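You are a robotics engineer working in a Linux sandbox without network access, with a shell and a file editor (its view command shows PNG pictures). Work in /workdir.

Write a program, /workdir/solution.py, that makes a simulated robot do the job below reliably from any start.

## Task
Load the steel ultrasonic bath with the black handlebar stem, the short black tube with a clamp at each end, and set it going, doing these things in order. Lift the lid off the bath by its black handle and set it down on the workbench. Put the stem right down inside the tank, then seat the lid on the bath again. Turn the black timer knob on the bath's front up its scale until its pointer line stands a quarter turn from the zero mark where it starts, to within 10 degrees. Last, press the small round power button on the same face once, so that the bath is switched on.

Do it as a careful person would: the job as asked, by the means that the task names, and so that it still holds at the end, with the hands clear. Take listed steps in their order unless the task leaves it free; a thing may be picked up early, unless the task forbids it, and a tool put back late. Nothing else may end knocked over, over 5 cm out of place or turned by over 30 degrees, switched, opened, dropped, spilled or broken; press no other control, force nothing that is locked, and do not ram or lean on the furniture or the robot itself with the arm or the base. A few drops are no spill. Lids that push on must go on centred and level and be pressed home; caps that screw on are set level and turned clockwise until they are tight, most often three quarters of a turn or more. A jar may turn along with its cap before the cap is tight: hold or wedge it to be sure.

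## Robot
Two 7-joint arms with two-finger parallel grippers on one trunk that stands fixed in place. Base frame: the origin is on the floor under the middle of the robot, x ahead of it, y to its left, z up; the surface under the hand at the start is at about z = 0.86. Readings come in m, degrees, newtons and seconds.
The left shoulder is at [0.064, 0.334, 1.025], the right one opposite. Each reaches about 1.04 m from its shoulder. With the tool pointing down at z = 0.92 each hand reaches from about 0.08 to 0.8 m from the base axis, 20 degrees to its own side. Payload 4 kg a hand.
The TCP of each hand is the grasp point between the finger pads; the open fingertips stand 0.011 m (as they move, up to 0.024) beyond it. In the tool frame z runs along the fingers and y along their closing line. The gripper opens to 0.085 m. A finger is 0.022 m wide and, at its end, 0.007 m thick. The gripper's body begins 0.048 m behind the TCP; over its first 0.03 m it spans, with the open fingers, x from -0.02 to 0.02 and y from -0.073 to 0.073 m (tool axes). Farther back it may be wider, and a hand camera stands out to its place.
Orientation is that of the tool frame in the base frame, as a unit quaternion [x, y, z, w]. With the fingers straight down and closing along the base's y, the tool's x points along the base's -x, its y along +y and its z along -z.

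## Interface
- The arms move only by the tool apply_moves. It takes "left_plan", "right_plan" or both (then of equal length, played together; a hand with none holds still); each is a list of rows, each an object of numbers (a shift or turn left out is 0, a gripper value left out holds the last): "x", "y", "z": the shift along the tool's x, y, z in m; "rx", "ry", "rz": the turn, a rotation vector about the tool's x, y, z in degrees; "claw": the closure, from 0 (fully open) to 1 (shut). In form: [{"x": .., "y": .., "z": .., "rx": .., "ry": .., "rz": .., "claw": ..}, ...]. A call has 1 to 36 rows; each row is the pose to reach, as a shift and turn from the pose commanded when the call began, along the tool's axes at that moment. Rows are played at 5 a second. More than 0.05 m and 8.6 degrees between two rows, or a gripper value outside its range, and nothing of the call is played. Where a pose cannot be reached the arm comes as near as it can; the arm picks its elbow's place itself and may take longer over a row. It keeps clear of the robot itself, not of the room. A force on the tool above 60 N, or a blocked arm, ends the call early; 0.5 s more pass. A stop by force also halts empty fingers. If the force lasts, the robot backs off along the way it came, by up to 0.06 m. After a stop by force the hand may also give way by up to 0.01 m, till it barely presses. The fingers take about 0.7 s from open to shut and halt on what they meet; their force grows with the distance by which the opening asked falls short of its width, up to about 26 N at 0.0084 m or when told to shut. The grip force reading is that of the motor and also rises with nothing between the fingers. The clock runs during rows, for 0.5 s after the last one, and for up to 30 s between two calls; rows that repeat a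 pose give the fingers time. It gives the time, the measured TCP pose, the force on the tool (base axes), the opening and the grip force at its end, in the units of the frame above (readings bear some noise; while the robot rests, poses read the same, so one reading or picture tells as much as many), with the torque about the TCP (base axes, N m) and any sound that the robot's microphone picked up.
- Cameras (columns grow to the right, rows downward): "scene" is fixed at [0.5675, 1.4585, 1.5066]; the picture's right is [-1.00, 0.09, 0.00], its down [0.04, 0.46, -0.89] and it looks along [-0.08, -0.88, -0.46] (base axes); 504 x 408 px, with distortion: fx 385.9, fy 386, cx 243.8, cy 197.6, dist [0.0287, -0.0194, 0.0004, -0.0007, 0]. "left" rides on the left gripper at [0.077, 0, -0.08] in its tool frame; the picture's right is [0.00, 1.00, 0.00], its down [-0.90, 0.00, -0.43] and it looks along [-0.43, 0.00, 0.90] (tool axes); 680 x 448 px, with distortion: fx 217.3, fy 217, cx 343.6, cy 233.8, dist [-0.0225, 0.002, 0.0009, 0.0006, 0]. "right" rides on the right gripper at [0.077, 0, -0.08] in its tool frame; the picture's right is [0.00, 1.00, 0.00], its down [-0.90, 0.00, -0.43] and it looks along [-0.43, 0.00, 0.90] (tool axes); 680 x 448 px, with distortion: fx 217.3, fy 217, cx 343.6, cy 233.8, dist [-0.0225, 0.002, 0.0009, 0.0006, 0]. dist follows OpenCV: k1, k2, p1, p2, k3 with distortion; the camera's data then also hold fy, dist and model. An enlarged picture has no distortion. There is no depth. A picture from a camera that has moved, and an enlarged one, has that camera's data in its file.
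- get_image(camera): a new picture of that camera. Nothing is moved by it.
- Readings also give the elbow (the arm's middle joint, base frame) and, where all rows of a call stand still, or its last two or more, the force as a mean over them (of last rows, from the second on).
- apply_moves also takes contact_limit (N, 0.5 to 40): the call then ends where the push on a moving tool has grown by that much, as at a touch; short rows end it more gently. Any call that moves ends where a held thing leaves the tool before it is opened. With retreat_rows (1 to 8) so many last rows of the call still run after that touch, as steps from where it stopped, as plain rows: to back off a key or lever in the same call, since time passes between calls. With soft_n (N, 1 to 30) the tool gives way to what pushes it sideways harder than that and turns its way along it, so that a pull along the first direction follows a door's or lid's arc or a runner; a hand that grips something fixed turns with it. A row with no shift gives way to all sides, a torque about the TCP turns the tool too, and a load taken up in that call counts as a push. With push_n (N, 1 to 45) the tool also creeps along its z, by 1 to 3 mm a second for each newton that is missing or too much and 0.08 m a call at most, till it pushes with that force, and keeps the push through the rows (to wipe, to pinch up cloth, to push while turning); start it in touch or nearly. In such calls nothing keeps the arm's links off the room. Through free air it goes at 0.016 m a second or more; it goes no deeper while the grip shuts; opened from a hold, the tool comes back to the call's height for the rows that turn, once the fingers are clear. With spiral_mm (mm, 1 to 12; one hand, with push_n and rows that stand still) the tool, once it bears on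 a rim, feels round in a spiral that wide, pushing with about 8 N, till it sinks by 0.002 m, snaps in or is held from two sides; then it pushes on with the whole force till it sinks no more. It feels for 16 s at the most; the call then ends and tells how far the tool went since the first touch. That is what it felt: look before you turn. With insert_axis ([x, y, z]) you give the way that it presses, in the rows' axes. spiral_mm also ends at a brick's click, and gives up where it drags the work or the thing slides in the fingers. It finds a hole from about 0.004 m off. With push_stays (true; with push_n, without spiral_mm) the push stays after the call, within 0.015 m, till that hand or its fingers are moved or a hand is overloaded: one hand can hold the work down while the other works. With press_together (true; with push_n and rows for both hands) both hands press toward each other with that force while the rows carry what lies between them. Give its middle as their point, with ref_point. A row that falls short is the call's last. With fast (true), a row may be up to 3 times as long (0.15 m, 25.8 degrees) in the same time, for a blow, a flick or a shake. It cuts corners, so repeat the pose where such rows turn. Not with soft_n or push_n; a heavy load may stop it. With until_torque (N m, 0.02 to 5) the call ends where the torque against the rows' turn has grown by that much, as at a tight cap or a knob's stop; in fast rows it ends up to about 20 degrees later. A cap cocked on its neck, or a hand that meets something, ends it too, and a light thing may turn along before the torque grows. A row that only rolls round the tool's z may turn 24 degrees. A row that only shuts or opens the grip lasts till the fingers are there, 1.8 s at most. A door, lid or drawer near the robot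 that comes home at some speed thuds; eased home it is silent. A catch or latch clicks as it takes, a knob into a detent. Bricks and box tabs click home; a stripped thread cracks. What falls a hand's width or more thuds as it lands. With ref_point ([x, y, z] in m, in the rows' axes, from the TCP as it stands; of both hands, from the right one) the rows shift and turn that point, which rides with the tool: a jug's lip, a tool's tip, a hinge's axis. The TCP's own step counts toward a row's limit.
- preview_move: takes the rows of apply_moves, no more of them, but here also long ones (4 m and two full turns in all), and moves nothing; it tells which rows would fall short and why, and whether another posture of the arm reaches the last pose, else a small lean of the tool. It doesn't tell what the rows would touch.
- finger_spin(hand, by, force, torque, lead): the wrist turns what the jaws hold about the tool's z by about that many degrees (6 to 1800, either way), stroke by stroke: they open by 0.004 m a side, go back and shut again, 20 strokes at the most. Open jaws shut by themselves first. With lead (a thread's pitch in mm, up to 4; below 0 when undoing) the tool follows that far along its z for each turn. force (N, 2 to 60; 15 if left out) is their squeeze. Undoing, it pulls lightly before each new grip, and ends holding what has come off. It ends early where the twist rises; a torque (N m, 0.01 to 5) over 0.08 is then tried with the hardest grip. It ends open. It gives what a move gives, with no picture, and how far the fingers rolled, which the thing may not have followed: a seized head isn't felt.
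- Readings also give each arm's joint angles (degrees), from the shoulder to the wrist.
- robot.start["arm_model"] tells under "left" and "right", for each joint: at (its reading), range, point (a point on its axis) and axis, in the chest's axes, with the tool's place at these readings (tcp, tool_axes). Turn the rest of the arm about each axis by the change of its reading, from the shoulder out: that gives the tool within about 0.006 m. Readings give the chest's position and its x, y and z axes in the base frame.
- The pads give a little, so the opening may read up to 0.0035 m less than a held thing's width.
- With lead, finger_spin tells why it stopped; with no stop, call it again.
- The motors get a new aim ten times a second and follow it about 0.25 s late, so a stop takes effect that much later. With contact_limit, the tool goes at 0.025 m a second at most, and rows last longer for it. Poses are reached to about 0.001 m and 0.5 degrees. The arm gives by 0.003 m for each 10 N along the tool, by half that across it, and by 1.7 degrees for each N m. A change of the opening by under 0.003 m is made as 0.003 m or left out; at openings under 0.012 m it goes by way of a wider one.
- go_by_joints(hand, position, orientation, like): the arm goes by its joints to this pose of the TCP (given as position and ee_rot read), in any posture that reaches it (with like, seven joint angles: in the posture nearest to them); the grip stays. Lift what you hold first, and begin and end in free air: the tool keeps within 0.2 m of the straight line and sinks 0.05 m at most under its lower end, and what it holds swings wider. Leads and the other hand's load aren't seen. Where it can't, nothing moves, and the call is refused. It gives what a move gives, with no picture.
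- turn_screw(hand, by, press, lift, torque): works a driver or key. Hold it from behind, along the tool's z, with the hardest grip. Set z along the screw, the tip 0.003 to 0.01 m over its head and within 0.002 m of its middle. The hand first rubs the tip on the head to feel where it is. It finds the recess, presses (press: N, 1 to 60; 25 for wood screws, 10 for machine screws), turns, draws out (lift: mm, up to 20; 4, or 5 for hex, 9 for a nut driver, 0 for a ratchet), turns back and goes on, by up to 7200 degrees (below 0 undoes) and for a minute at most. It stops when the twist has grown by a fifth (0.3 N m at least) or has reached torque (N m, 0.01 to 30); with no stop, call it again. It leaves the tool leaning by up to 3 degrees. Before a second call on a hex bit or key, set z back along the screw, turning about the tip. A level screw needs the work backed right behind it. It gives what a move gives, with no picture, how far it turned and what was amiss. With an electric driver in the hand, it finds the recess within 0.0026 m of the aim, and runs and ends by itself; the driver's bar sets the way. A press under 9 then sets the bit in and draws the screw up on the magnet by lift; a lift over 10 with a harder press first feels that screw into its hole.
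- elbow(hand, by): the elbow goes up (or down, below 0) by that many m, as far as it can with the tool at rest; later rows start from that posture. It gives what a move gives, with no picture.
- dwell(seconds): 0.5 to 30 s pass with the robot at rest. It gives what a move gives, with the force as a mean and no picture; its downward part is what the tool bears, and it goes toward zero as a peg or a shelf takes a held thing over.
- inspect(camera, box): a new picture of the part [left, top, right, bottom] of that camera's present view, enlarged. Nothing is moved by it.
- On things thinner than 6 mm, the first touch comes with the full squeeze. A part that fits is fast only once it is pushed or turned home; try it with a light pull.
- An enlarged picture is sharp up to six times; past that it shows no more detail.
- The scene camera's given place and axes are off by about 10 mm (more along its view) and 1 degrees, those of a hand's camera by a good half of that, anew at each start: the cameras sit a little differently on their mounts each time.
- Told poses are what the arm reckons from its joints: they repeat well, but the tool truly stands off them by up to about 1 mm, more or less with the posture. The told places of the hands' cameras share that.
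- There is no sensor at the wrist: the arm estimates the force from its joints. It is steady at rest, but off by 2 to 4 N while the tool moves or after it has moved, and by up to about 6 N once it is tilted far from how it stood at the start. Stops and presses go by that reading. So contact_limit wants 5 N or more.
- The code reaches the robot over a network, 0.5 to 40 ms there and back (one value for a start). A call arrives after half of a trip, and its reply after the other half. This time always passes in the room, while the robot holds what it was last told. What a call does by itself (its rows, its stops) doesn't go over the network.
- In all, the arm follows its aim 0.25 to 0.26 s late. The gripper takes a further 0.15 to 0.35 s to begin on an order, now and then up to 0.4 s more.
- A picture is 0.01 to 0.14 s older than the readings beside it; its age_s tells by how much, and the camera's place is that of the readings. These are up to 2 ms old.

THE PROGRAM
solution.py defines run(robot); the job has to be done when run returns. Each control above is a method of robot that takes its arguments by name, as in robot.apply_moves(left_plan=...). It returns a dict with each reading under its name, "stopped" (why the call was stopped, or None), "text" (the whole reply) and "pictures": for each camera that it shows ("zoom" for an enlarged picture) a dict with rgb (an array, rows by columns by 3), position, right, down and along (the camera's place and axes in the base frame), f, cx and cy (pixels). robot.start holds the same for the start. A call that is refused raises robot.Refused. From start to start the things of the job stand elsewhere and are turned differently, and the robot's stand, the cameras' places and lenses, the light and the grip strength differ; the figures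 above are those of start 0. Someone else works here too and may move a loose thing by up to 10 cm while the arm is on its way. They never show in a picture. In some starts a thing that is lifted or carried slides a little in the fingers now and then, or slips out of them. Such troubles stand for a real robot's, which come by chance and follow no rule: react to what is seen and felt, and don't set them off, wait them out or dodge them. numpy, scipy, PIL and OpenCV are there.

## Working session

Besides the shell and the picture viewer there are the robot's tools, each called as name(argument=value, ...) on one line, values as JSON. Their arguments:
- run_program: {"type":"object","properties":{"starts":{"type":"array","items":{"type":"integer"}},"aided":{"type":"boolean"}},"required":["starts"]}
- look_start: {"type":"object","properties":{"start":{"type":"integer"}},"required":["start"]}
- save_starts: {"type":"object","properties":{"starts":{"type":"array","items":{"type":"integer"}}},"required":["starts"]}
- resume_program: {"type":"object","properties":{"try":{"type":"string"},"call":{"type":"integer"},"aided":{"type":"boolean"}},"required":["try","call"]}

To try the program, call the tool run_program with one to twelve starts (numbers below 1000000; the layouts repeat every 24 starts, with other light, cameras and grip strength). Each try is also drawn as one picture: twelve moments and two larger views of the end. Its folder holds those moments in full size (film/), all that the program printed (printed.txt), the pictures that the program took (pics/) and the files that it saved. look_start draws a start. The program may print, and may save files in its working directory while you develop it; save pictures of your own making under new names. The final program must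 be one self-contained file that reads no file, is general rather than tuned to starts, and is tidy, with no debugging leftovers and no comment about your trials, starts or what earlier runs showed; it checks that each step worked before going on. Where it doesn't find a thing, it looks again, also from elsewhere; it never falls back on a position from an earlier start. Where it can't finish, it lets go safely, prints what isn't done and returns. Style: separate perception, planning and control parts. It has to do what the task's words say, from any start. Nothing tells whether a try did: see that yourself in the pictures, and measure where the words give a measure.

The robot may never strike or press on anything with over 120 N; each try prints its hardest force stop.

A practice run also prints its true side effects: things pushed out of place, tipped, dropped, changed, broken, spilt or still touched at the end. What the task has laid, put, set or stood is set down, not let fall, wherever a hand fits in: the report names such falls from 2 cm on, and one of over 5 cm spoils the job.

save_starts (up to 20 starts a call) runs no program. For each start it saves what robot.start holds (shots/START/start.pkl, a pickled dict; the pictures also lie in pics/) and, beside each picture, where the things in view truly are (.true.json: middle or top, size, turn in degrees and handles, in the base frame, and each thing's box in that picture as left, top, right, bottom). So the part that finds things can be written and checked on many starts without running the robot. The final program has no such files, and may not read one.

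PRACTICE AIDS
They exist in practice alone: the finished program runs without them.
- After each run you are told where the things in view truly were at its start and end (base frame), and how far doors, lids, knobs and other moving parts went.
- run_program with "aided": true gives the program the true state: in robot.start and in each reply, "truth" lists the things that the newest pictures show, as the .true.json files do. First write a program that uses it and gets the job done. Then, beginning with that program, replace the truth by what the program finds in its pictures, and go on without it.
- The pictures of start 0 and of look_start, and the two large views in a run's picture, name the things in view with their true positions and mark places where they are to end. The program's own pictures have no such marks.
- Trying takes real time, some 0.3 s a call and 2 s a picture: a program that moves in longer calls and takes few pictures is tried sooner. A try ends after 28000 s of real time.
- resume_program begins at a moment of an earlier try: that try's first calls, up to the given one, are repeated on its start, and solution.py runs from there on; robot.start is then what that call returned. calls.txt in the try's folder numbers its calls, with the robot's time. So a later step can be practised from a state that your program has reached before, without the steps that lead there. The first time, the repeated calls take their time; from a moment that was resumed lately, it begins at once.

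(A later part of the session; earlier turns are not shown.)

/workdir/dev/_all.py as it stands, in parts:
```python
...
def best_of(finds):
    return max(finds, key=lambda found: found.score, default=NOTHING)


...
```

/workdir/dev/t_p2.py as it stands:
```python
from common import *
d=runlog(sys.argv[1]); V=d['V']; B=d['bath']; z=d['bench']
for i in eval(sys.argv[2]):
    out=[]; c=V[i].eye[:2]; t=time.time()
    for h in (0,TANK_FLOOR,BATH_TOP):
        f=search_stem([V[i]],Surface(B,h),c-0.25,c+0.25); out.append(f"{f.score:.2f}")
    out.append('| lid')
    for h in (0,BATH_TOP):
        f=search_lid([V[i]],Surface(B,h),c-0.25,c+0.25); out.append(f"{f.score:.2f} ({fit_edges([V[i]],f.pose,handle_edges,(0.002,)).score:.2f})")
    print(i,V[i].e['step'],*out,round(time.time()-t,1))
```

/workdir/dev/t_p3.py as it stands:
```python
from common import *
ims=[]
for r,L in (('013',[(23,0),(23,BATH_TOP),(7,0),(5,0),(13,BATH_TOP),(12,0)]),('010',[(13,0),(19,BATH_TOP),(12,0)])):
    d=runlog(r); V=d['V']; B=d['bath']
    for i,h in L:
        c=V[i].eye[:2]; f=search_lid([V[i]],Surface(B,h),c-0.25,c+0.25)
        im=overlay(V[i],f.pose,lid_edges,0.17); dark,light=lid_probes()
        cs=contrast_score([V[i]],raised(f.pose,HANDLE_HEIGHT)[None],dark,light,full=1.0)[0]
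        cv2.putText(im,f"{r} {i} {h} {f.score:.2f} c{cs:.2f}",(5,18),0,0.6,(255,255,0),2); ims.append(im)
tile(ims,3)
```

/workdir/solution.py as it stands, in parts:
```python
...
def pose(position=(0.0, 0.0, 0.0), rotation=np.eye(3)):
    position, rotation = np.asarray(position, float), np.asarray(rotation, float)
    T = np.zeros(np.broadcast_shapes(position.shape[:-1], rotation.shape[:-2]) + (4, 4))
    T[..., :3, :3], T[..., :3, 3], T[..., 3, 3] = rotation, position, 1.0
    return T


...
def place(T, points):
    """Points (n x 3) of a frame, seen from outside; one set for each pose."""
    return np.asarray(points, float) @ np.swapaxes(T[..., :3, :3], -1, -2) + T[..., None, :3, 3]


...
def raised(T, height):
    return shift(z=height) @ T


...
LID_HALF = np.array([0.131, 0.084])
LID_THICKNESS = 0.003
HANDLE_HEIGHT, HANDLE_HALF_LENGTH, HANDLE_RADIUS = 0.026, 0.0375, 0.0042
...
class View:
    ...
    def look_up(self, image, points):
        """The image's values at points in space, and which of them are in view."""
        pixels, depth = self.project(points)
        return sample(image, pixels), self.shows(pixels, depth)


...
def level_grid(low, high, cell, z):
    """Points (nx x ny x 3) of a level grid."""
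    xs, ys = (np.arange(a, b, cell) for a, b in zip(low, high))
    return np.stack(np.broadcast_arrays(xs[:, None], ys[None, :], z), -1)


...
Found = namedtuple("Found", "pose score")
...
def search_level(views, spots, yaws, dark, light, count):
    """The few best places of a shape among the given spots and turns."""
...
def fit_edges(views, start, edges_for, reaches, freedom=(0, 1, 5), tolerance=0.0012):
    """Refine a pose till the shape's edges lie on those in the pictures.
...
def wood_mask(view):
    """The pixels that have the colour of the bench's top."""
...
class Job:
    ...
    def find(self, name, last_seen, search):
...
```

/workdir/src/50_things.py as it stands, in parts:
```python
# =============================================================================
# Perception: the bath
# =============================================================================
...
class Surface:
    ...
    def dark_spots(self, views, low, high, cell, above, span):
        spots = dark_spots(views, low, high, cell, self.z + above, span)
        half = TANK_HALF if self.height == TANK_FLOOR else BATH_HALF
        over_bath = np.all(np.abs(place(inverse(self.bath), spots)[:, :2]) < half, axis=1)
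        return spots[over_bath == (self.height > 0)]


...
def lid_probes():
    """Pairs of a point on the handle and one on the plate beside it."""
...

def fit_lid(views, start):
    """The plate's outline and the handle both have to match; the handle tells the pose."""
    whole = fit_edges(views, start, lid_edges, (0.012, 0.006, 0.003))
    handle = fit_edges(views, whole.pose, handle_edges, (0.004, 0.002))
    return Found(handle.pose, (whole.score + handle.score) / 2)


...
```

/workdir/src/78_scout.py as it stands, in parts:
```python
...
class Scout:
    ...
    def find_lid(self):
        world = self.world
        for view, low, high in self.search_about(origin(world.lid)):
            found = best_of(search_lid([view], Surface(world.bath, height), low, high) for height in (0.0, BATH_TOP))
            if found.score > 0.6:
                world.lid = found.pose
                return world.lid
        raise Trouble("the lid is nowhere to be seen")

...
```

View /workdir/view/t.png

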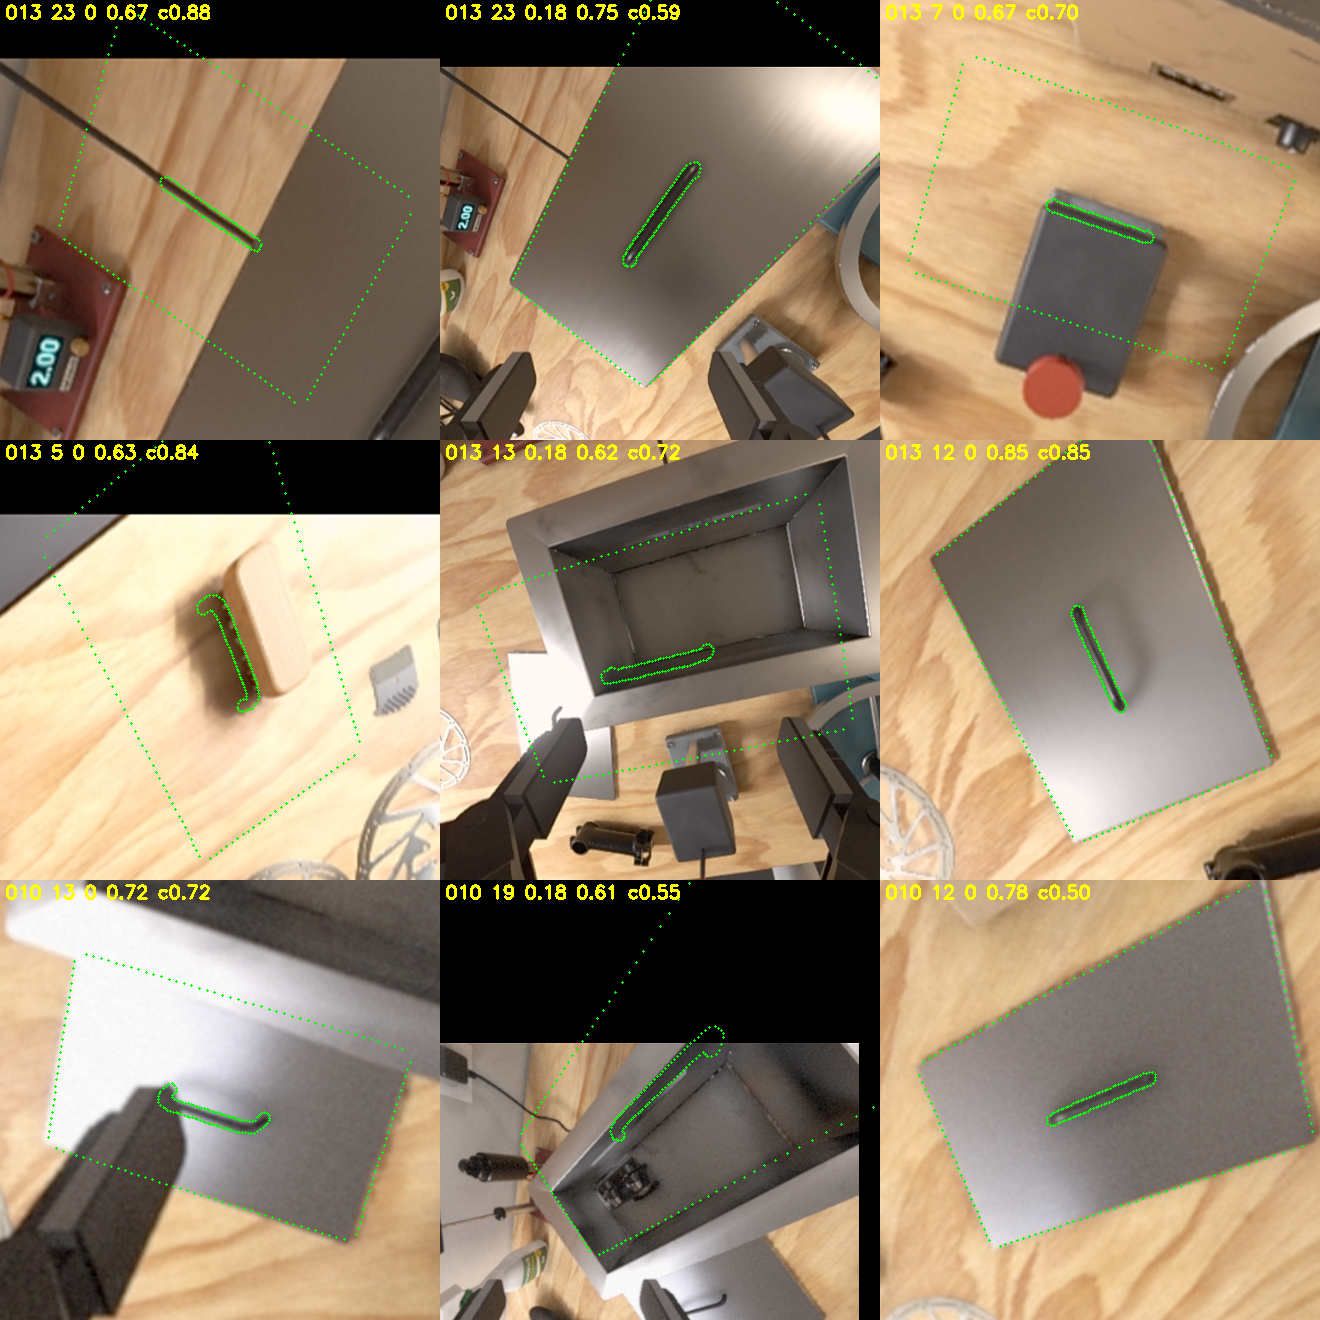

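```bash
cd /workdir && python - <<'EOF'
def sub(f, a, b):
    s=open(f).read(); assert s.count(a)==1,(f,a,s.count(a)); open(f,'w').write(s.replace(a,b))
f='src/50_things.py'
s=open(f).read(); a=s.index('def fit_lid'); b=s.index('# =============================================================================\n# Perception: the timer')
s=s[:a]+'''def plain_steel(view):
    """The pixels that show neither wood nor an edge."""
    edge = ndimage.gaussian_gradient_magnitude(view.grey, 1.5) > 0.025
    return (~wood_mask(view) & ~edge).astype(np.float32)


def fit_lid(view, steel, start):
    """The outline and the handle have to match, with plain steel between them; the handle tells the pose."""
    whole = fit_edges([view], start, lid_edges, (0.012, 0.006, 0.003))
    handle = fit_edges([view], whole.pose, handle_edges, (0.004, 0.002))
    plate = level_grid(0.01 - LID_HALF, LID_HALF - 0.008, 0.008, LID_THICKNESS).reshape(-1, 3)
    plain, seen = view.look_up(steel, place(handle.pose, plate[np.any(np.abs(plate[:, :2]) > (0.055, 0.025), axis=1)]))
    plainness = (plain * seen).sum() / max(seen.sum(), len(seen) / 2)
    return Found(handle.pose, (whole.score + handle.score) / 2 * min(plainness / 0.9, 1) ** 2)


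def search_lid(view, surface, low, high):
    """The lid, lying on the surface between two corners."""
    spots = surface.dark_spots([view], low, high, 0.004, HANDLE_HEIGHT, 0.03)
    finds = search_level([view], spots, np.arange(-180, 0, 6.0), *lid_probes(), 6)
    steel = plain_steel(view)
    return best_of(fit_lid(view, steel, raised(find.pose, -HANDLE_HEIGHT)) for find in finds if find.score > 0.25)


'''+s[b:]; open(f,'w').write(s)
sub('src/78_scout.py',"search_lid([view], Surface","search_lid(view, Surface")
sub('src/78_scout.py',"            if found.score > 0.6:\n                world.lid","            if found.score > 0.55:\n                world.lid")
EOF
cd dev && sed -i 's/search_lid(\[V\[i\]\]/search_lid(V[i]/' t_p2.py t_p3.py && python t_p2.py 013 'list(range(5,9))+[12,13,14,19,20,23]'; python t_p2.py 010 'range(10,22)'; cd ..; cat src/*.py dev/tail_log.py > solution.py
```

```text
5 survey 0.89 0.00 0.00 | lid 0.09 (0.43) 0.00 (0.00) 3.2
6 survey 0.69 0.00 0.00 | lid 0.01 (0.46) 0.00 (0.00) 3.0
7 survey 0.47 0.00 0.00 | lid 0.02 (0.90) 0.70 (0.83) 5.1
8 survey 0.49 0.00 0.30 | lid 0.07 (0.51) 0.40 (0.92) 6.4
12 take_off_lid 0.75 0.00 0.00 | lid 0.85 (0.84) 0.00 (0.00) 3.2
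13 load_stem 0.39 0.50 0.41 | lid 0.24 (0.68) 0.21 (0.79) 7.6
14 load_stem 0.85 0.00 0.00 | lid 0.00 (0.35) 0.00 (0.00) 3.2
19 load_stem 0.45 0.80 0.32 | lid 0.17 (0.68) 0.18 (0.49) 7.1
20 seat_lid 0.53 0.00 0.00 | lid 0.89 (0.88) 0.00 (0.00) 3.0
23 seat_lid 0.00 0.38 0.00 | lid 0.21 (0.62) 0.62 (0.89) 3.8
10 take_off_lid 0.37 0.00 0.32 | lid 0.28 (0.63) 0.81 (0.99) 4.5
11 take_off_lid 0.35 0.00 0.35 | lid 0.32 (0.63) 0.84 (0.99) 4.6
12 take_off_lid 0.38 0.00 0.00 | lid 0.78 (0.88) 0.00 (0.00) 3.0
13 load_stem 0.52 0.56 0.40 | lid 0.60 (0.95) 0.25 (0.60) 7.6
14 load_stem 0.77 0.00 0.00 | lid 0.01 (0.40) 0.00 (0.00) 3.3
15 load_stem 0.76 0.00 0.00 | lid 0.09 (0.48) 0.00 (0.30) 3.6
16 load_stem 0.76 0.00 0.00 | lid 0.05 (0.45) 0.00 (0.25) 3.2
17 load_stem 0.46 0.00 0.00 | lid 0.04 (0.45) 0.00 (0.21) 3.1
18 load_stem 0.00 0.42 0.46 | lid 0.83 (0.91) 0.22 (0.47) 6.0
19 load_stem 0.44 0.57 0.37 | lid 0.35 (0.71) 0.16 (0.68) 7.7
20 seat_lid 0.00 0.00 0.00 | lid 0.87 (0.97) 0.00 (0.00) 1.8
21 seat_lid 0.28 0.00 0.00 | lid 0.92 (0.99) 0.00 (0.00) 2.2
```

run_program(starts=[0,1,6])

```text
start 0: the program ran to its end; ended at 445 s after 279 calls; force stops 0; side effects: none; picture: runs/016_start0/film.png
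truly, at the start (base frame, m): bath lid middle [0.752, -0.279, 1.056], turned -123.0 degrees; plywood workbench top [0.65, 0.4, 0.86], turned -90.0 degrees; handlebar stem middle [0.304, -0.13, 0.881], turned -25.0 degrees; ultrasonic bath middle [0.752, -0.279, 0.95], turned -123.0 degrees; ultrasonic bath timer knob middle [0.653, -0.254, 0.892], turned to 0.0 degrees (shut 0.0, open 270.0); ultrasonic bath power button middle [0.625, -0.308, 0.886], slid to -0.0 (shut 0.0, open 0.002); thickness gauge plunger middle [0.4, -0.27, 1.01], slid to -0.0 (shut 0.0, open 0.03); thickness gauge power button middle [0.38, -0.292, 0.955], slid to -0.0 (shut 0.0, open 0.003); nail brush middle [0.3, 0.3, 0.877], turned 0.0 degrees; feeler arm middle [0.551, -0.53, 1.025], turned to 105.0 degrees (shut -3.0, open 105.0)
truly, at the end (base frame, m): bath lid middle [0.607, -0.079, 0.876], turned -123.0 degrees; plywood workbench top [0.65, 0.4, 0.86], turned -90.0 degrees; handlebar stem middle [0.236, -0.227, 0.881], turned -103.0 degrees; ultrasonic bath middle [0.752, -0.279, 0.95], turned -123.0 degrees; ultrasonic bath timer knob middle [0.653, -0.254, 0.892], turned to 0.0 degrees (shut 0.0, open 270.0); ultrasonic bath power button middle [0.625, -0.308, 0.886], slid to -0.0 (shut 0.0, open 0.002); thickness gauge plunger middle [0.4, -0.27, 1.01], slid to -0.0 (shut 0.0, open 0.03); thickness gauge power button middle [0.38, -0.292, 0.955], slid to -0.0 (shut 0.0, open 0.003); glazed brake pad middle [0.4, 0.47, 0.862], turned -90.0 degrees; worn out brake pad middle [0.4, 0.4, 0.862], turned -90.0 degrees; run-out handwheel middle [0.367, -0.534, 0.895], turned to 60.0 degrees (shut 0.0, open 360.0); nail brush middle [0.3, 0.3, 0.877], turned 0.0 degrees; feeler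 arm middle [0.551, -0.53, 1.025], turned to 105.0 degrees (shut -3.0, open 105.0); sponge middle [0.5, 0.7, 0.876]
truly, parts that move: ultrasonic bath timer knob turns from 0 (shut) to 270 (open) degrees: 0 at the start, 0 to 0 on the way, 0 at the end; ultrasonic bath power button slides from 0 (shut) to 2 (open) mm: -0 at the start, -0 to -0 on the way, -0 at the end; thickness gauge plunger slides from 0 (shut) to 30 (open) mm: -0 at the start, -0 to -0 on the way, -0 at the end; thickness gauge power button slides from 0 (shut) to 3 (open) mm: -0 at the start, -0 to -0 on the way, -0 at the end; feeler arm turns from -3 (shut) to 105 (open) degrees: 105 at the start, 105 to 105 on the way, 105 at the end; run-out handwheel turns from 0 (shut) to 360 (open) degrees: 60 at the start, 60 to 60 on the way, 60 at the end; run-out zero button slides from 0 (shut) to 3 (open) mm: -0 at the start, -0 to -0 on the way, -0 at the end; spray bottle trigger turns from 0 (shut) to 20 (open) degrees: -0 at the start, -0 to -0 on the way, -0 at the end
load_stem Trouble: the stem keeps sliding in the fingers.
load_stem Trouble: the stem is no longer where it was.
load_stem Trouble: the arm has no way to the tank.
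load_stem Trouble: stopped in row 7 (right hand): the held thing left the tool; the commanded pose is now the measured o
load_stem Trouble: the stem keeps sliding in the fingers.
load_stem Trouble: the stem keeps sliding in the fingers.
stem_is_in Not done: putting the stem into the tank, seating the lid, setting the timer, switching the bath on.

start 1: the program ran to its end; ended at 373 s after 235 calls; force stops 0; side effects: stem was dropped, not set down; handlebar stem was let fall 5 cm into its place; picture: runs/016_start1/film.png
truly, at the start (base frame, m): bath lid middle [0.866, -0.255, 1.056], turned -110.0 degrees; plywood workbench top [0.7, 0.4, 0.86], turned -90.0 degrees; handlebar stem middle [0.442, -0.08, 0.881], turned 26.0 degrees; ultrasonic bath middle [0.866, -0.255, 0.95], turned -110.0 degrees; ultrasonic bath timer knob middle [0.764, -0.254, 0.892], turned to 0.0 degrees (shut 0.0, open 270.0); thickness gauge plunger middle [0.45, -0.27, 1.01], slid to -0.0 (shut 0.0, open 0.03); thickness gauge power button middle [0.43, -0.292, 0.955], slid to -0.0 (shut 0.0, open 0.003); nail brush middle [0.35, 0.3, 0.877], turned 0.0 degrees
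truly, at the end (base frame, m): bath lid middle [0.698, -0.056, 0.876], turned -109.0 degrees; plywood workbench top [0.7, 0.4, 0.86], turned -90.0 degrees; handlebar stem middle [0.313, -0.01, 0.878], turned 32.0 degrees; ultrasonic bath middle [0.866, -0.255, 0.95], turned -110.0 degrees; ultrasonic bath timer knob middle [0.764, -0.254, 0.892], turned to 0.0 degrees (shut 0.0, open 270.0); glazed brake pad middle [0.45, 0.47, 0.862], turned -90.0 degrees; worn out brake pad middle [0.45, 0.4, 0.862], turned -90.0 degrees; nail brush middle [0.35, 0.3, 0.877], turned 0.0 degrees; thickness gauge plunger middle [0.45, -0.27, 1.01], slid to -0.0 (shut 0.0, open 0.03)
truly, parts that move: ultrasonic bath timer knob turns from 0 (shut) to 270 (open) degrees: 0 at the start, 0 to 0 on the way, 0 at the end; thickness gauge plunger slides from 0 (shut) to 30 (open) mm: -0 at the start, -0 to -0 on the way, -0 at the end; thickness gauge power button slides from 0 (shut) to 3 (open) mm: -0 at the start, -0 to -0 on the way, -0 at the end; feeler arm turns from -3 (shut) to 105 (open) degrees: 105 at the start, 105 to 105 on the way, 105 at the end; run-out handwheel turns from 0 (shut) to 360 (open) degrees: 60 at the start, 60 to 60 on the way, 60 at the end; run-out zero button slides from 0 (shut) to 3 (open) mm: -0 at the start, -0 to -0 on the way, -0 at the end; ultrasonic bath power button slides from 0 (shut) to 2 (open) mm: -0 at the start, -0 to -0 on the way, -0 at the end; rotors drawer slides from 0 (shut) to 360 (open) mm: 0 at the start, 0 to 0 on the way, 0 at the end
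load_stem Trouble: the arm has no way to the tank.
load_stem Trouble: the arm has no way to the tank.
load_stem Trouble: the arm has no way to the tank.
load_stem Trouble: stopped in row 7 (right hand): the held thing left the tool; the commanded pose is now the measured o
load_stem Trouble: the arm has no way to the tank.
load_stem Trouble: stopped in row 6 (right hand): the held thing left the tool; the commanded pose is now the measured o
stem_is_in Not done: putting the stem into the tank, seating the lid, setting the timer, switching the bath on.

start 6: the program ran to its end; ended at 441 s after 237 calls; force stops 0; side effects: handlebar stem was let fall 4 cm into its place; picture: runs/016_start6/film.png
truly, at the start (base frame, m): bath lid middle [0.74, 0.293, 1.056], turned -79.0 degrees; plywood workbench top [0.7, 0.95, 0.86], turned -90.0 degrees; handlebar stem middle [0.453, 0.48, 0.881], turned -14.0 degrees; ultrasonic bath middle [0.74, 0.293, 0.95], turned -80.0 degrees; ultrasonic bath timer knob middle [0.652, 0.242, 0.892], turned to 0.0 degrees (shut 0.0, open 270.0); ultrasonic bath power button middle [0.669, 0.184, 0.886], slid to -0.0 (shut 0.0, open 0.002); thickness gauge plunger middle [0.45, 0.28, 1.01], slid to -0.0 (shut 0.0, open 0.03); thickness gauge power button middle [0.43, 0.258, 0.955], slid to -0.0 (shut 0.0, open 0.003); run-out zero button middle [0.57, -0.088, 0.96], slid to -0.0 (shut 0.0, open 0.003); run-out handwheel middle [0.418, 0.016, 0.895], turned to 60.0 degrees (shut 0.0, open 360.0); feeler arm middle [0.601, 0.02, 1.025], turned to 105.0 degrees (shut -3.0, open 105.0)
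truly, at the end (base frame, m): bath lid middle [0.742, 0.294, 1.056], turned -78.0 degrees; plywood workbench top [0.7, 0.95, 0.86], turned -90.0 degrees; ultrasonic bath middle [0.74, 0.293, 0.95], turned -80.0 degrees; ultrasonic bath timer knob middle [0.652, 0.242, 0.892], turned to 89.7 degrees (shut 0.0, open 270.0); ultrasonic bath power button middle [0.669, 0.184, 0.886], slid to -0.0 (shut 0.0, open 0.002); feeler arm middle [0.601, 0.02, 1.025], turned to 105.0 degrees (shut -3.0, open 105.0); thickness gauge plunger middle [0.45, 0.28, 1.01], slid to -0.0 (shut 0.0, open 0.03); run-out handwheel middle [0.418, 0.016, 0.895], turned to 60.0 degrees (shut 0.0, open 360.0); greasy sprocket middle [0.73, -0.07, 0.861], turned -90.0 degrees
truly, parts that move: ultrasonic bath timer knob turns from 0 (shut) to 270 (open) degrees: 0 at the start, 0 to 89.7 on the way, 89.7 at the end; ultrasonic bath power button slides from 0 (shut) to 2 (open) mm: -0 at the start, -0 to -0 on the way, -0 at the end; thickness gauge plunger slides from 0 (shut) to 30 (open) mm: -0 at the start, -0 to -0 on the way, -0 at the end; thickness gauge power button slides from 0 (shut) to 3 (open) mm: -0 at the start, -0 to -0 on the way, -0 at the end; run-out zero button slides from 0 (shut) to 3 (open) mm: -0 at the start, -0 to -0 on the way, -0 at the end; run-out handwheel turns from 0 (shut) to 360 (open) degrees: 60 at the start, 60 to 60 on the way, 60 at the end; feeler arm turns from -3 (shut) to 105 (open) degrees: 105 at the start, 105 to 105 on the way, 105 at the end; rags drawer slides from 0 (shut) to 360 (open) mm: 0 at the start, 0 to 0 on the way, 0 at the end
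seat_lid Trouble: the lid is no longer where it was.
bath_is_on The job is done.
```

```bash
cd /workdir; cut -c1-200 runs/016_start0/notes.txt | head -120
```

```text
  picture 0 t=0.0 by <genexpr>
    search_bath 0.69 [328.  -46.5 860. ] y-12.0 t0.0  
  picture 1 t=0.0 by <genexpr>
    search_bath 0.97 [ 750.6 -283.5  860. ] y-122.8 t0.0  
  picture 2 t=12.9 by survey
  picture 3 t=16.1 by survey
  picture 4 t=18.4 by survey
  picture 5 t=20.9 by survey
  picture 6 t=23.7 by survey
  picture 7 t=26.9 by survey
  picture 8 t=29.9 by survey
  picture 9 t=33.6 by survey
    calibrate 0.8601561296591322
    search_bath 0.71 [ 750.4 -280.1  860.2] y-123.5 t0.0  
    fit_edges 0.84 [ 752.1 -279.5  860.2] y-122.9 t0.0  moved [-1.5  1.   0. ] y0.6 t0.0
    search_stem 0.81 [ 305.4 -131.8  881.2] y-24.6 t0.0 0.031 
STEP lid_is_off 33.6 calls 19
    way to look: 99 ways, merit -10.6, end [ 712.5 -212.7 1135. ] y-56.7 t165.0 [  9.  40.  -9.  24.   9. 102. -68.] 
  picture 10 t=64.0 by views
    search_lid 0.31 [ 579.5 -495.1  860.2] y-89.2 t0.0  
    search_lid 0.79 [ 751.3 -279.7 1040.2] y-123.3 t0.0  
  -> False
STEP take_off_lid 64.0 calls 23
    way to carry the lid: 46 ways, merit 9.3, end [586.7 -93.3 941.4] y-119.3 t157.7 [  -4.   41.   -5.   25.   -8.   95. -124.] 
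  picture 11 t=77.3 by watch
    fit_edges 0.99 [ 751.  -279.8 1040.2] y-123.3 t0.0  moved [ 0.2 -0.2  0. ] y-0.0 t0.0
  picture 12 t=78.8 by watch
    fit_edges 1.00 [ 750.8 -280.3 1040.2] y-123.3 t0.0  moved [0.5 0.  0. ] y-0.0 t0.0
    felt: left [ 0.1 -0.9 -0. ] [ 0.9  1.5 -0.4]
    pinch 0.0077 [ 0.   0.3 -0.6]
    felt: left [-0.2 -0.4 -0. ] [ 1.1  0.3 -1.8]
    stop (call 42) stopped in row 12 (right hand): the force on the tool changed by as much as was asked; the commanded pose now lies on the row's line, as far along as 
    felt: left [-0.2 -0.3 -5.8] [0.2 1.1 0.6]
  -> None
STEP lid_is_off 99.9 calls 43
    way to look: 197 ways, merit -7.8, end [ 565.2  -14.8 1141.7] y-55.9 t165.0 [ 31.  32.  -5.  38.   5.  95. -89.] 
  picture 13 t=110.8 by views
    search_lid 0.79 [607.3 -80.6 860.2] y-122.8 t0.0  
    search_lid 0.00 [0. 0. 0.] y0.0 t0.0  
  -> True
STEP stem_is_in 110.8 calls 50
    way to look: 231 ways, merit -7.0, end [ 255.   -74.3 1141.7] y-61.1 t180.0 [  46.    2.   -6.   79.    0.  100. -114.] 
  picture 14 t=118.0 by views
    search_stem 0.81 [ 304.6 -131.8  881.2] y-24.6 t0.0 0.031 
    search_stem 0.00 [0. 0. 0.] y0.0 t0.0  
    search_stem 0.00 [0. 0. 0.] y0.0 t0.0  
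  -> False
STEP load_stem 118.0 calls 55
    way to the stem: 48 ways, merit 32.0, end [ 268.1 -115.2  888.9] y-24.6 t165.0 [ 51.  -4. -13.  86.  14.  97. -86.] (0.056,)
  picture 15 t=127.6 by watch
    fit_stem 0.83 [ 304.3 -132.4  881.2] y-24.3 t0.0 0.031 moved [-0.  -0.6  0. ] y0.3 t0.0
  picture 16 t=129.2 by watch
    fit_stem 0.81 [ 304.2 -132.3  881.2] y-24.1 t0.0 0.031 moved [-0.1  0.1  0. ] y0.2 t0.0
    felt: left [ 0.3 -0.7  0.1] [0.6 1.7 0.5]
    pinch 0.0307 [ 1.6  0.3 -0.6]
  picture 17 t=135.9 by pick_up_stem
    fit_held_stem 0.93 [ 302.4 -133.3  951. ] y-23.5 t2.4 0.031 moved [-0.8 -1.3  0.3] y0.4 t2.6
    way to the tank: 2 ways, merit -57.1, end [ 753.7 -269.2 1001.4] y-117.7 t164.3 [  -3.   40.   -3.   25.  -14.   94. -121.] 
  picture 18 t=147.9 by load_stem
    fit_edges 0.83 [ 751.2 -279.7  860.2] y-123.3 t0.0  moved [ 0.6 -0.6  0. ] y-0.4 t0.0
    fit_held_stem 0.71 [ 744.8 -280.9 1129.7] y-107.9 t52.8 0.031 moved [ -5.5   2.  -16.6] y0.0 t13.8
    refused go_by_joints it found no way there; nothing moved
    refused go_by_joints it found no way there; nothing moved
    way to the tank: 2 ways, merit -59.0, end [ 763.4 -267.5 1012.6] y-122.8 t170.9 [   6.   39.    5.   24.   -3.   94. -126.] 
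  picture 19 t=154.5 by load_stem
    fit_edges 0.82 [ 751.6 -279.7  860.2] y-123.3 t0.0  moved [ 0.5 -0.3  0. ] y-0.4 t0.0
    fit_held_stem 0.77 [ 753.8 -289.4 1138.7] y-102.5 t58.0 0.031 moved [ 1.1  0.7 -6.5] y-1.9 t12.8
    refused go_by_joints it found no way there; nothing moved
    refused go_by_joints it found no way there; nothing moved
    way to the tank: 2 ways, merit -60.9, end [ 750.8 -284.3 1018.1] y-119.3 t169.0 [  10.   38.    8.   24.    2.   96. -123.] 
  picture 20 t=159.6 by load_stem
    fit_edges 0.78 [ 751.5 -279.1  860.2] y-123.3 t0.0  moved [ 0.  -0.6  0. ] y-0.5 t0.0
    fit_held_stem 0.70 [ 741.4 -300.7 1149.3] y-105.1 t43.3 0.031 moved [-3.   0.  -0.4] y0.8 t10.4
PRINT Trouble: the stem keeps sliding in the fingers.
    way to lay the thing back: 1 ways, merit 0.0, end [ 267.6 -115.9  888.9] y-24.1 t165.0 [ 40.  -4. -18.  85.  14.  96. -81.] 
    stop (call 95) stopped in row 23 (right hand): the held thing left the tool; the commanded pose is now the measured one
STEP stem_is_in 176.5 calls 98
    way to look: 230 ways, merit -7.0, end [ 233.7 -100.  1135. ] y-21.9 t165.0 [ 50. -14.  -5.  93.   3.  86. -76.] 
  picture 21 t=181.3 by views
    search_stem 0.80 [ 305.8 -131.1  881.2] y-37.3 t0.0 0.031 
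    search_stem 0.00 [0. 0. 0.] y0.0 t0.0  
    search_stem 0.00 [0. 0. 0.] y0.0 t0.0  
  -> False
STEP load_stem 181.3 calls 103
    way to the stem: 48 ways, merit 32.0, end [ 274.  -106.8  888.9] y-37.3 t165.0 [ 56.   0.  -5.  82.  15. 100. -96.] (0.056,)
  picture 22 t=190.6 by watch
    fit_stem 0.80 [ 302.9 -135.1  881.2] y-38.3 t0.0 0.031 moved [ 0.1 -5.   0. ] y-0.9 t0.0
  picture 23 t=192.1 by watch
    fit_stem 0.00 [ 304.2 -136.   881.2] y-34.9 t0.0 0.031 moved [1.6 0.1 0. ] y3.4 t0.0
PRINT Trouble: the stem is no longer where it was.
STEP stem_is_in 195.1 calls 112
    way to look: 230 ways, merit -6.8, end [ 249.6  -76.7 1141.7] y-41.4 t165.0 [ 55. -10.  -2.  90.   4.  85. -98.] 
  picture 24 t=199.8 by views
    search_stem 0.80 [ 273.8 -190.   881.2] y-57.2 t0.0 0.031 
    search_stem 0.00 [0. 0. 0.] y0.0 t0.0  
    search_stem 0.00 [0. 0. 0.] y0.0 t0.0  
  -> False
STEP load_stem 199.8 calls 117
    way to the stem: 48 ways, merit 33.0, end [ 251.3 -155.2  888.4] y-57.2 t155.0 [-41. -20. -75.  84.   5. 101. -90.] (0.056,)
  picture 25 t=212.0 by watch
    fit_stem 0.86 [ 273.  -189.7  881.2] y-57.4 t0.0 0.031 moved [-0.7 -0.4  0. ] y-0.2 t0.0
  picture 26 t=213.6 by watch
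    fit_stem 0.85 [ 273.  -189.7  881.2] y-57.2 t0.0 0.031 moved [ 0. -0.  0.] y0.1 t0.0
    felt: left [ 0.2 -0.1 -0.5] [1.4 0.3 2. ]
    pinch 0.0307 [ 1.  -0.1  2.1]
  picture 27 t=221.6 by pick_up_stem
    fit_held_stem 0.94 [ 271.4 -189.6  949.8] y-57.2 t2.5 0.031 moved [-1.7 -1.  -1.4] y0.1 t2.6
    refused go_by_joints it found no way there; nothing moved
    refused go_by_joints it found no way there; nothing moved
    way to the tank: 2 ways, merit -55.7, end [ 729.1 -321.2  996.9] y58.1 t176.3 [  0.  39.  -8.  26.   9. 102.  54.] 
  picture 28 t=237.6 by load_stem
    fit_edges 0.92 [ 751.5 -281.5  860.2] y-123.1 t0.0  moved [2.  0.7 0. ] y-0.2 t0.0
    fit_held_stem 0.74 [ 738.3 -303.1 1116.4] y52.0 t22.0 0.031 moved [-7.  -0.8 -8.1] y-0.5 t1.6
    way to the tank: 2 ways, merit -53.9, end [ 734.9 -311.8  996.5] y57.2 t177.0 [  0.  40.  -8.  24.   8. 102.  53.] 
  picture 29 t=243.0 by load_stem
    fit_edges 0.99 [ 752.2 -280.6  860.2] y-123.2 t0.0  moved [0.8 0.7 0. ] y-0.3 t0.0
    fit_held_stem 0.76 [ 741.7 -294.8 1121.6] y51.7 t14.3 0.031 moved [-4.7  0.2  2.2] y-2.2 t8.4
    refused go_by_joints it found no way there; nothing moved
    refused go_by_joints it found no way there; nothing moved
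PRINT Trouble: the arm has no way to the tank.
```

```bash
cd /workdir && cut -c1-200 runs/016_start1/notes.txt | sed -n '14,200p' | grep -v "0.00 \[0. 0. 0.\]"
```

```text
    search_bath 0.92 [ 863.1 -253.5  859.8] y-109.3 t0.0  
    fit_edges 0.82 [ 864.6 -253.   859.8] y-109.3 t0.0  moved [-0.9  1.3  0. ] y-0.0 t0.0
    search_stem 0.86 [441.4 -78.5 880.8] y25.9 t0.0 0.031 
STEP lid_is_off 32.0 calls 19
    way to look: 64 ways, merit -12.8, end [ 796.4 -186.  1142.8] y-58.0 t150.0 [ 12.  43.  -3.  24.   6.  84. -67.] 
  picture 10 t=60.1 by views
    search_lid 0.15 [1108.9 -298.8  859.8] y-19.3 t0.0  
    search_lid 0.89 [ 864.1 -252.7 1039.8] y-110.2 t0.0  
  -> False
STEP take_off_lid 60.1 calls 23
    way to carry the lid: 33 ways, merit 5.5, end [661.1 -42.8 936.7] y-109.3 t144.0 [  21.   44.   29.   26.   -6.   80. -116.] 
  picture 11 t=73.5 by watch
    fit_edges 1.00 [ 864.4 -252.7 1039.8] y-110.2 t0.0  moved [-0.2  0.3  0. ] y0.0 t0.0
  picture 12 t=75.1 by watch
    fit_edges 1.00 [ 864.5 -252.7 1039.8] y-110.2 t0.0  moved [-0.  0.  0.] y0.0 t0.0
    felt: left [-0.4  0.7  0.2] [-0.2  1.3  1.7]
    pinch 0.0081 [-0.4  1.1  3.2]
    felt: left [-0.1  0.4 -0.5] [0.2 1.6 0.6]
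    stop (call 43) stopped in row 12 (right hand): the force on the tool changed by as much as was asked; the commanded pose now lies on the row's line, as far along as 
    felt: left [-0.9 -0.3 -6.7] [-1.5  0.   1. ]
  -> None
STEP lid_is_off 97.7 calls 44
    way to look: 147 ways, merit -8.8, end [ 674.4   25.9 1136.5] y-57.9 t150.0 [ 32.  38.   0.  33.   4.  79. -88.] 
  picture 13 t=107.8 by views
    search_lid 0.98 [696.3 -54.4 859.8] y-108.6 t0.0  
  -> True
STEP stem_is_in 107.8 calls 51
    way to look: 222 ways, merit -6.4, end [ 387.1  -15.  1131. ] y-46.9 t165.0 [ 42.   9.  -5.  72.   4.  84. -93.] 
  picture 14 t=115.0 by views
    search_stem 0.75 [440.8 -78.9 880.8] y25.7 t0.0 0.031 
  -> False
STEP load_stem 115.0 calls 56
    way to the stem: 48 ways, merit 33.0, end [403.5 -96.8 888. ] y25.7 t155.0 [ 36.  -7.  -3.  92.   5.  71. -14.] (0.056,)
  picture 15 t=127.2 by watch
    fit_stem 0.73 [440.8 -79.4 880.8] y25.5 t0.0 0.031 moved [-0.3 -0.5  0. ] y-0.1 t0.0
  picture 16 t=128.8 by watch
    fit_stem 0.74 [441.  -79.2 880.8] y25.5 t0.0 0.031 moved [0.3 0.1 0. ] y0.0 t0.0
    felt: left [ 0.5 -0.2 -0.3] [-0.6  0.2  1.4]
    pinch 0.0308 [-0.4 -0.5 -0.3]
  picture 17 t=135.0 by pick_up_stem
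    fit_held_stem 0.94 [438.1 -79.9 951.4] y25.6 t4.2 0.031 moved [-2.   0.2  0.1] y0.4 t4.1
    refused go_by_joints it found no way there; nothing moved
    refused go_by_joints it found no way there; nothing moved
PRINT Trouble: the arm has no way to the tank.
    way to lay the thing back: 1 ways, merit 0.0, end [403.7 -97.  888. ] y25.5 t155.0 [ 29.  -4.  -8.  89.   4.  70. -12.] 
    stop (call 77) stopped in row 15 (right hand): the held thing left the tool; the commanded pose is now the measured one
    heard (call 77) thud
STEP stem_is_in 152.1 calls 80
    way to look: 222 ways, merit -7.1, end [ 375.1 -121.4 1112.8] y33.4 t165.0 [27. -2. -6. 84. -0. 83.  0.] 
  picture 18 t=157.0 by views
    search_stem 0.78 [432.2 -93.4 880.8] y34.0 t0.0 0.031 
  -> False
STEP load_stem 157.0 calls 85
    way to the stem: 48 ways, merit 33.0, end [ 397.9 -116.6  888. ] y34.0 t155.0 [25. -6. -5. 91. -2. 70.  4.] (0.056,)
  picture 19 t=166.1 by watch
    fit_stem 0.81 [431.9 -93.  880.8] y34.2 t0.0 0.031 moved [-0.1  0.6  0. ] y0.3 t0.0
  picture 20 t=167.7 by watch
    fit_stem 0.83 [431.8 -93.1 880.8] y34.1 t0.0 0.031 moved [-0.1 -0.   0. ] y-0.1 t0.0
    felt: left [ 0.5 -0.5  0.3] [-0.8  0.7  1.3]
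    pinch 0.0308 [-0.4  1.5  1.2]
  picture 21 t=175.6 by pick_up_stem
    fit_held_stem 0.92 [430.3 -94.  951.2] y34.2 t4.0 0.031 moved [-1.7  0.2  0.4] y-0.2 t4.0
    refused go_by_joints it found no way there; nothing moved
    refused go_by_joints it found no way there; nothing moved
    refused go_by_joints it found no way there; nothing moved
    refused go_by_joints it found no way there; nothing moved
PRINT Trouble: the arm has no way to the tank.
    way to lay the thing back: 1 ways, merit 0.0, end [ 397.5 -116.2  888. ] y34.1 t155.0 [30. -6. -1. 91. -2. 70.  3.] 
    stop (call 110) stopped in row 23 (right hand): the held thing left the tool; the commanded pose is now the measured one
STEP stem_is_in 194.5 calls 113
    way to look: 224 ways, merit -7.0, end [ 365.3 -134.4 1112.8] y32.5 t165.0 [27. -4. -5. 86. -0. 83.  1.] 
  picture 22 t=199.4 by views
    search_stem 0.77 [436.1 -90.3 880.8] y34.1 t0.0 0.031 
  -> False
STEP load_stem 199.4 calls 118
    way to the stem: 48 ways, merit 33.0, end [ 401.8 -113.5  888. ] y34.1 t155.0 [26. -5. -4. 90. -2. 70.  4.] (0.056,)
  picture 23 t=208.6 by watch
    fit_stem 0.76 [436.1 -90.4 880.8] y33.4 t0.0 0.031 moved [-0.  -0.1  0. ] y-0.7 t0.0
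  picture 24 t=210.2 by watch
    fit_stem 0.78 [436.2 -90.2 880.8] y33.7 t0.0 0.031 moved [0.2 0.2 0. ] y0.3 t0.0
    felt: left [ 0.1 -0.  -0.3] [0.1 0.8 1.4]
    pinch 0.0308 [-0.7  0.4  1.1]
  picture 25 t=218.6 by pick_up_stem
    fit_held_stem 0.92 [433.9 -92.1 951.9] y33.9 t4.3 0.031 moved [-2.2  0.2  0.2] y0.1 t4.3
    refused go_by_joints it found no way there; nothing moved
    refused go_by_joints it found no way there; nothing moved
PRINT Trouble: the arm has no way to the tank.
    way to lay the thing back: 1 ways, merit 0.0, end [ 401.7 -113.1  888. ] y33.7 t155.0 [25. -5. -6. 90. -2. 70.  3.] 
STEP stem_is_in 238.6 calls 144
    way to look: 224 ways, merit -7.0, end [ 369.7 -131.5 1112.8] y32.5 t165.0 [30. -3. -2. 85. -0. 83.  0.] 
  picture 26 t=243.6 by views
    search_stem 0.78 [436.9 -89.9 880.8] y33.5 t0.0 0.031 
  -> False
STEP load_stem 243.6 calls 149
    way to the stem: 48 ways, merit 33.0, end [ 402.4 -112.8  888. ] y33.5 t155.0 [29. -9. -2. 94. -2. 70.  3.] (0.056,)
  picture 27 t=252.7 by watch
    fit_stem 0.71 [436.6 -90.1 880.8] y33.3 t0.0 0.031 moved [-0.4  0.   0. ] y-0.1 t0.0
  picture 28 t=254.3 by watch
    fit_stem 0.73 [436.6 -90.1 880.8] y33.3 t0.0 0.031 moved [-0. -0.  0.] y-0.0 t0.0
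    felt: left [-0.3  0.3 -0.3] [-1.6  0.6  1.3]
    pinch 0.0308 [-1.3  1.3  1. ]
  picture 29 t=261.3 by pick_up_stem
    fit_held_stem 0.91 [433.3 -91.1 950.2] y34.0 t3.8 0.031 moved [-2.5  0.6 -0.6] y0.2 t3.8
    stop (call 164) stopped in row 7 (right hand): the held thing left the tool; the commanded pose is now the measured one
    heard (call 164) thud
PRINT Trouble: stopped in row 7 (right hand): the held thing left the tool; the commanded pose is now the measured one.
STEP stem_is_in 266.2 calls 164
    way to look: 137 ways, merit -9.2, end [ 335.  -153.7 1112.8] y32.5 t165.0 [28. -9. -4. 90. -1. 83.  1.] 
  picture 30 t=271.6 by views
    search_stem 0.61 [323.3  25.4 880.8] y7.9 t0.0 0.031 
    way to look: 124 ways, merit -9.1, end [ 317.8 -164.6 1121.3] y32.5 t150.0 [ 30. -22.  -1. 104.  -2.  68.   2.] 
  picture 31 t=277.8 by views
    search_stem 0.78 [322.2  37.9 877.8] y0.2 t0.0 0.04 
  -> False
STEP load_stem 277.8 calls 174
    way to the stem: 48 ways, merit 33.8, end [282.1  37.8 885.5] y0.2 t165.0 [ 64.  12.  -6.  69.  15.  94. -68.] (0.065,)
  picture 32 t=289.6 by watch
    fit_stem 0.96 [323.1  37.1 877.8] y-1.2 t0.0 0.04 moved [ 0.9 -0.8  0. ] y-1.4 t0.0
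  picture 33 t=291.2 by watch
    fit_stem 0.97 [323.2  37.1 877.8] y-1.2 t0.0 0.04 moved [ 0.1 -0.   0. ] y-0.0 t0.0
    felt: left [-0.8 -0.2 -0.2] [-0.3  0.9  0.6]
    pinch 0.0408 [0.3 1.7 1.3]
  picture 34 t=297.7 by pick_up_stem
    fit_held_stem 0.99 [321.8  37.4 948.6] y-2.2 t3.6 0.04 moved [-0.7  0.2  0.3] y-0.6 t3.5
    refused go_by_joints it found no way there; nothing moved
    refused go_by_joints it found no way there; nothing moved
PRINT Trouble: the arm has no way to the tank.
    way to lay the thing back: 1 ways, merit 0.0, end [283.1  38.  885.5] y-1.2 t165.0 [ 63.  12.  -7.  68.  16.  94. -70.] 
STEP stem_is_in 317.2 calls 198
    way to look: 225 ways, merit -7.1, end [ 242.1   49.7 1123.9] y-6.5 t165.0 [ 61.   5.  -6.  77.   4.  84. -73.] 
  picture 35 t=322.0 by views
    search_stem 0.54 [323.9  27.9 877.8] y178.5 t0.0 0.04 
    way to look: 186 ways, merit -5.4, end [ 213.     9.1 1143.9] y-6.5 t165.0 [ 60.  -2.  -8.  84.   3.  83. -74.] 
  picture 36 t=327.5 by views
    search_stem 0.90 [322.9  38.3 877.8] y-0.9 t0.0 0.04 
  -> False
STEP load_stem 327.5 calls 208
    way to the stem: 48 ways, merit 33.8, end [282.9  39.  885.5] y-0.9 t165.0 [ 65.  12.  -5.  69.  15.  94. -69.] (0.065,)
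  picture 37 t=337.3 by watch
    fit_stem 0.97 [322.8  38.  877.8] y-1.3 t0.0 0.04 moved [-0.2 -0.3  0. ] y-0.4 t0.0
  picture 38 t=338.9 by watch
    fit_stem 0.95 [322.6  38.  877.8] y-1.3 t0.0 0.04 moved [-0.2 -0.   0. ] y0.1 t0.0
    felt: left [-0.  -0.4  0.6] [1.5 0.8 1.7]
    pinch 0.0408 [1.6 0.9 1.5]
    stop (call 220) stopped in row 6 (right hand): the held thing left the tool; the commanded pose is now the measured one
PRINT Trouble: stopped in row 6 (right hand): the held thing left the tool; the commanded pose is now the measured one.
    way to lay the thing back: 1 ways, merit 0.0, end [282.6  38.9 885.5] y-1.3 t165.0 [ 64.  12.  -6.  68.  16.  94. -70.] 
STEP stem_is_in 364.3 calls 229
    way to look: 225 ways, merit -7.1, end [ 241.6   50.4 1123.9] y-6.3 t165.0 [ 62.   4.  -5.  78.   4.  83. -72.] 
  picture 39 t=369.9 by views
    search_stem 0.92 [312.9  -8.8 877.8] y31.7 t0.0 0.04 
  -> False
PRINT Not done: putting the stem into the tank, seating the lid, setting the timer, switching the bath on.
real 499 cpu 84
```

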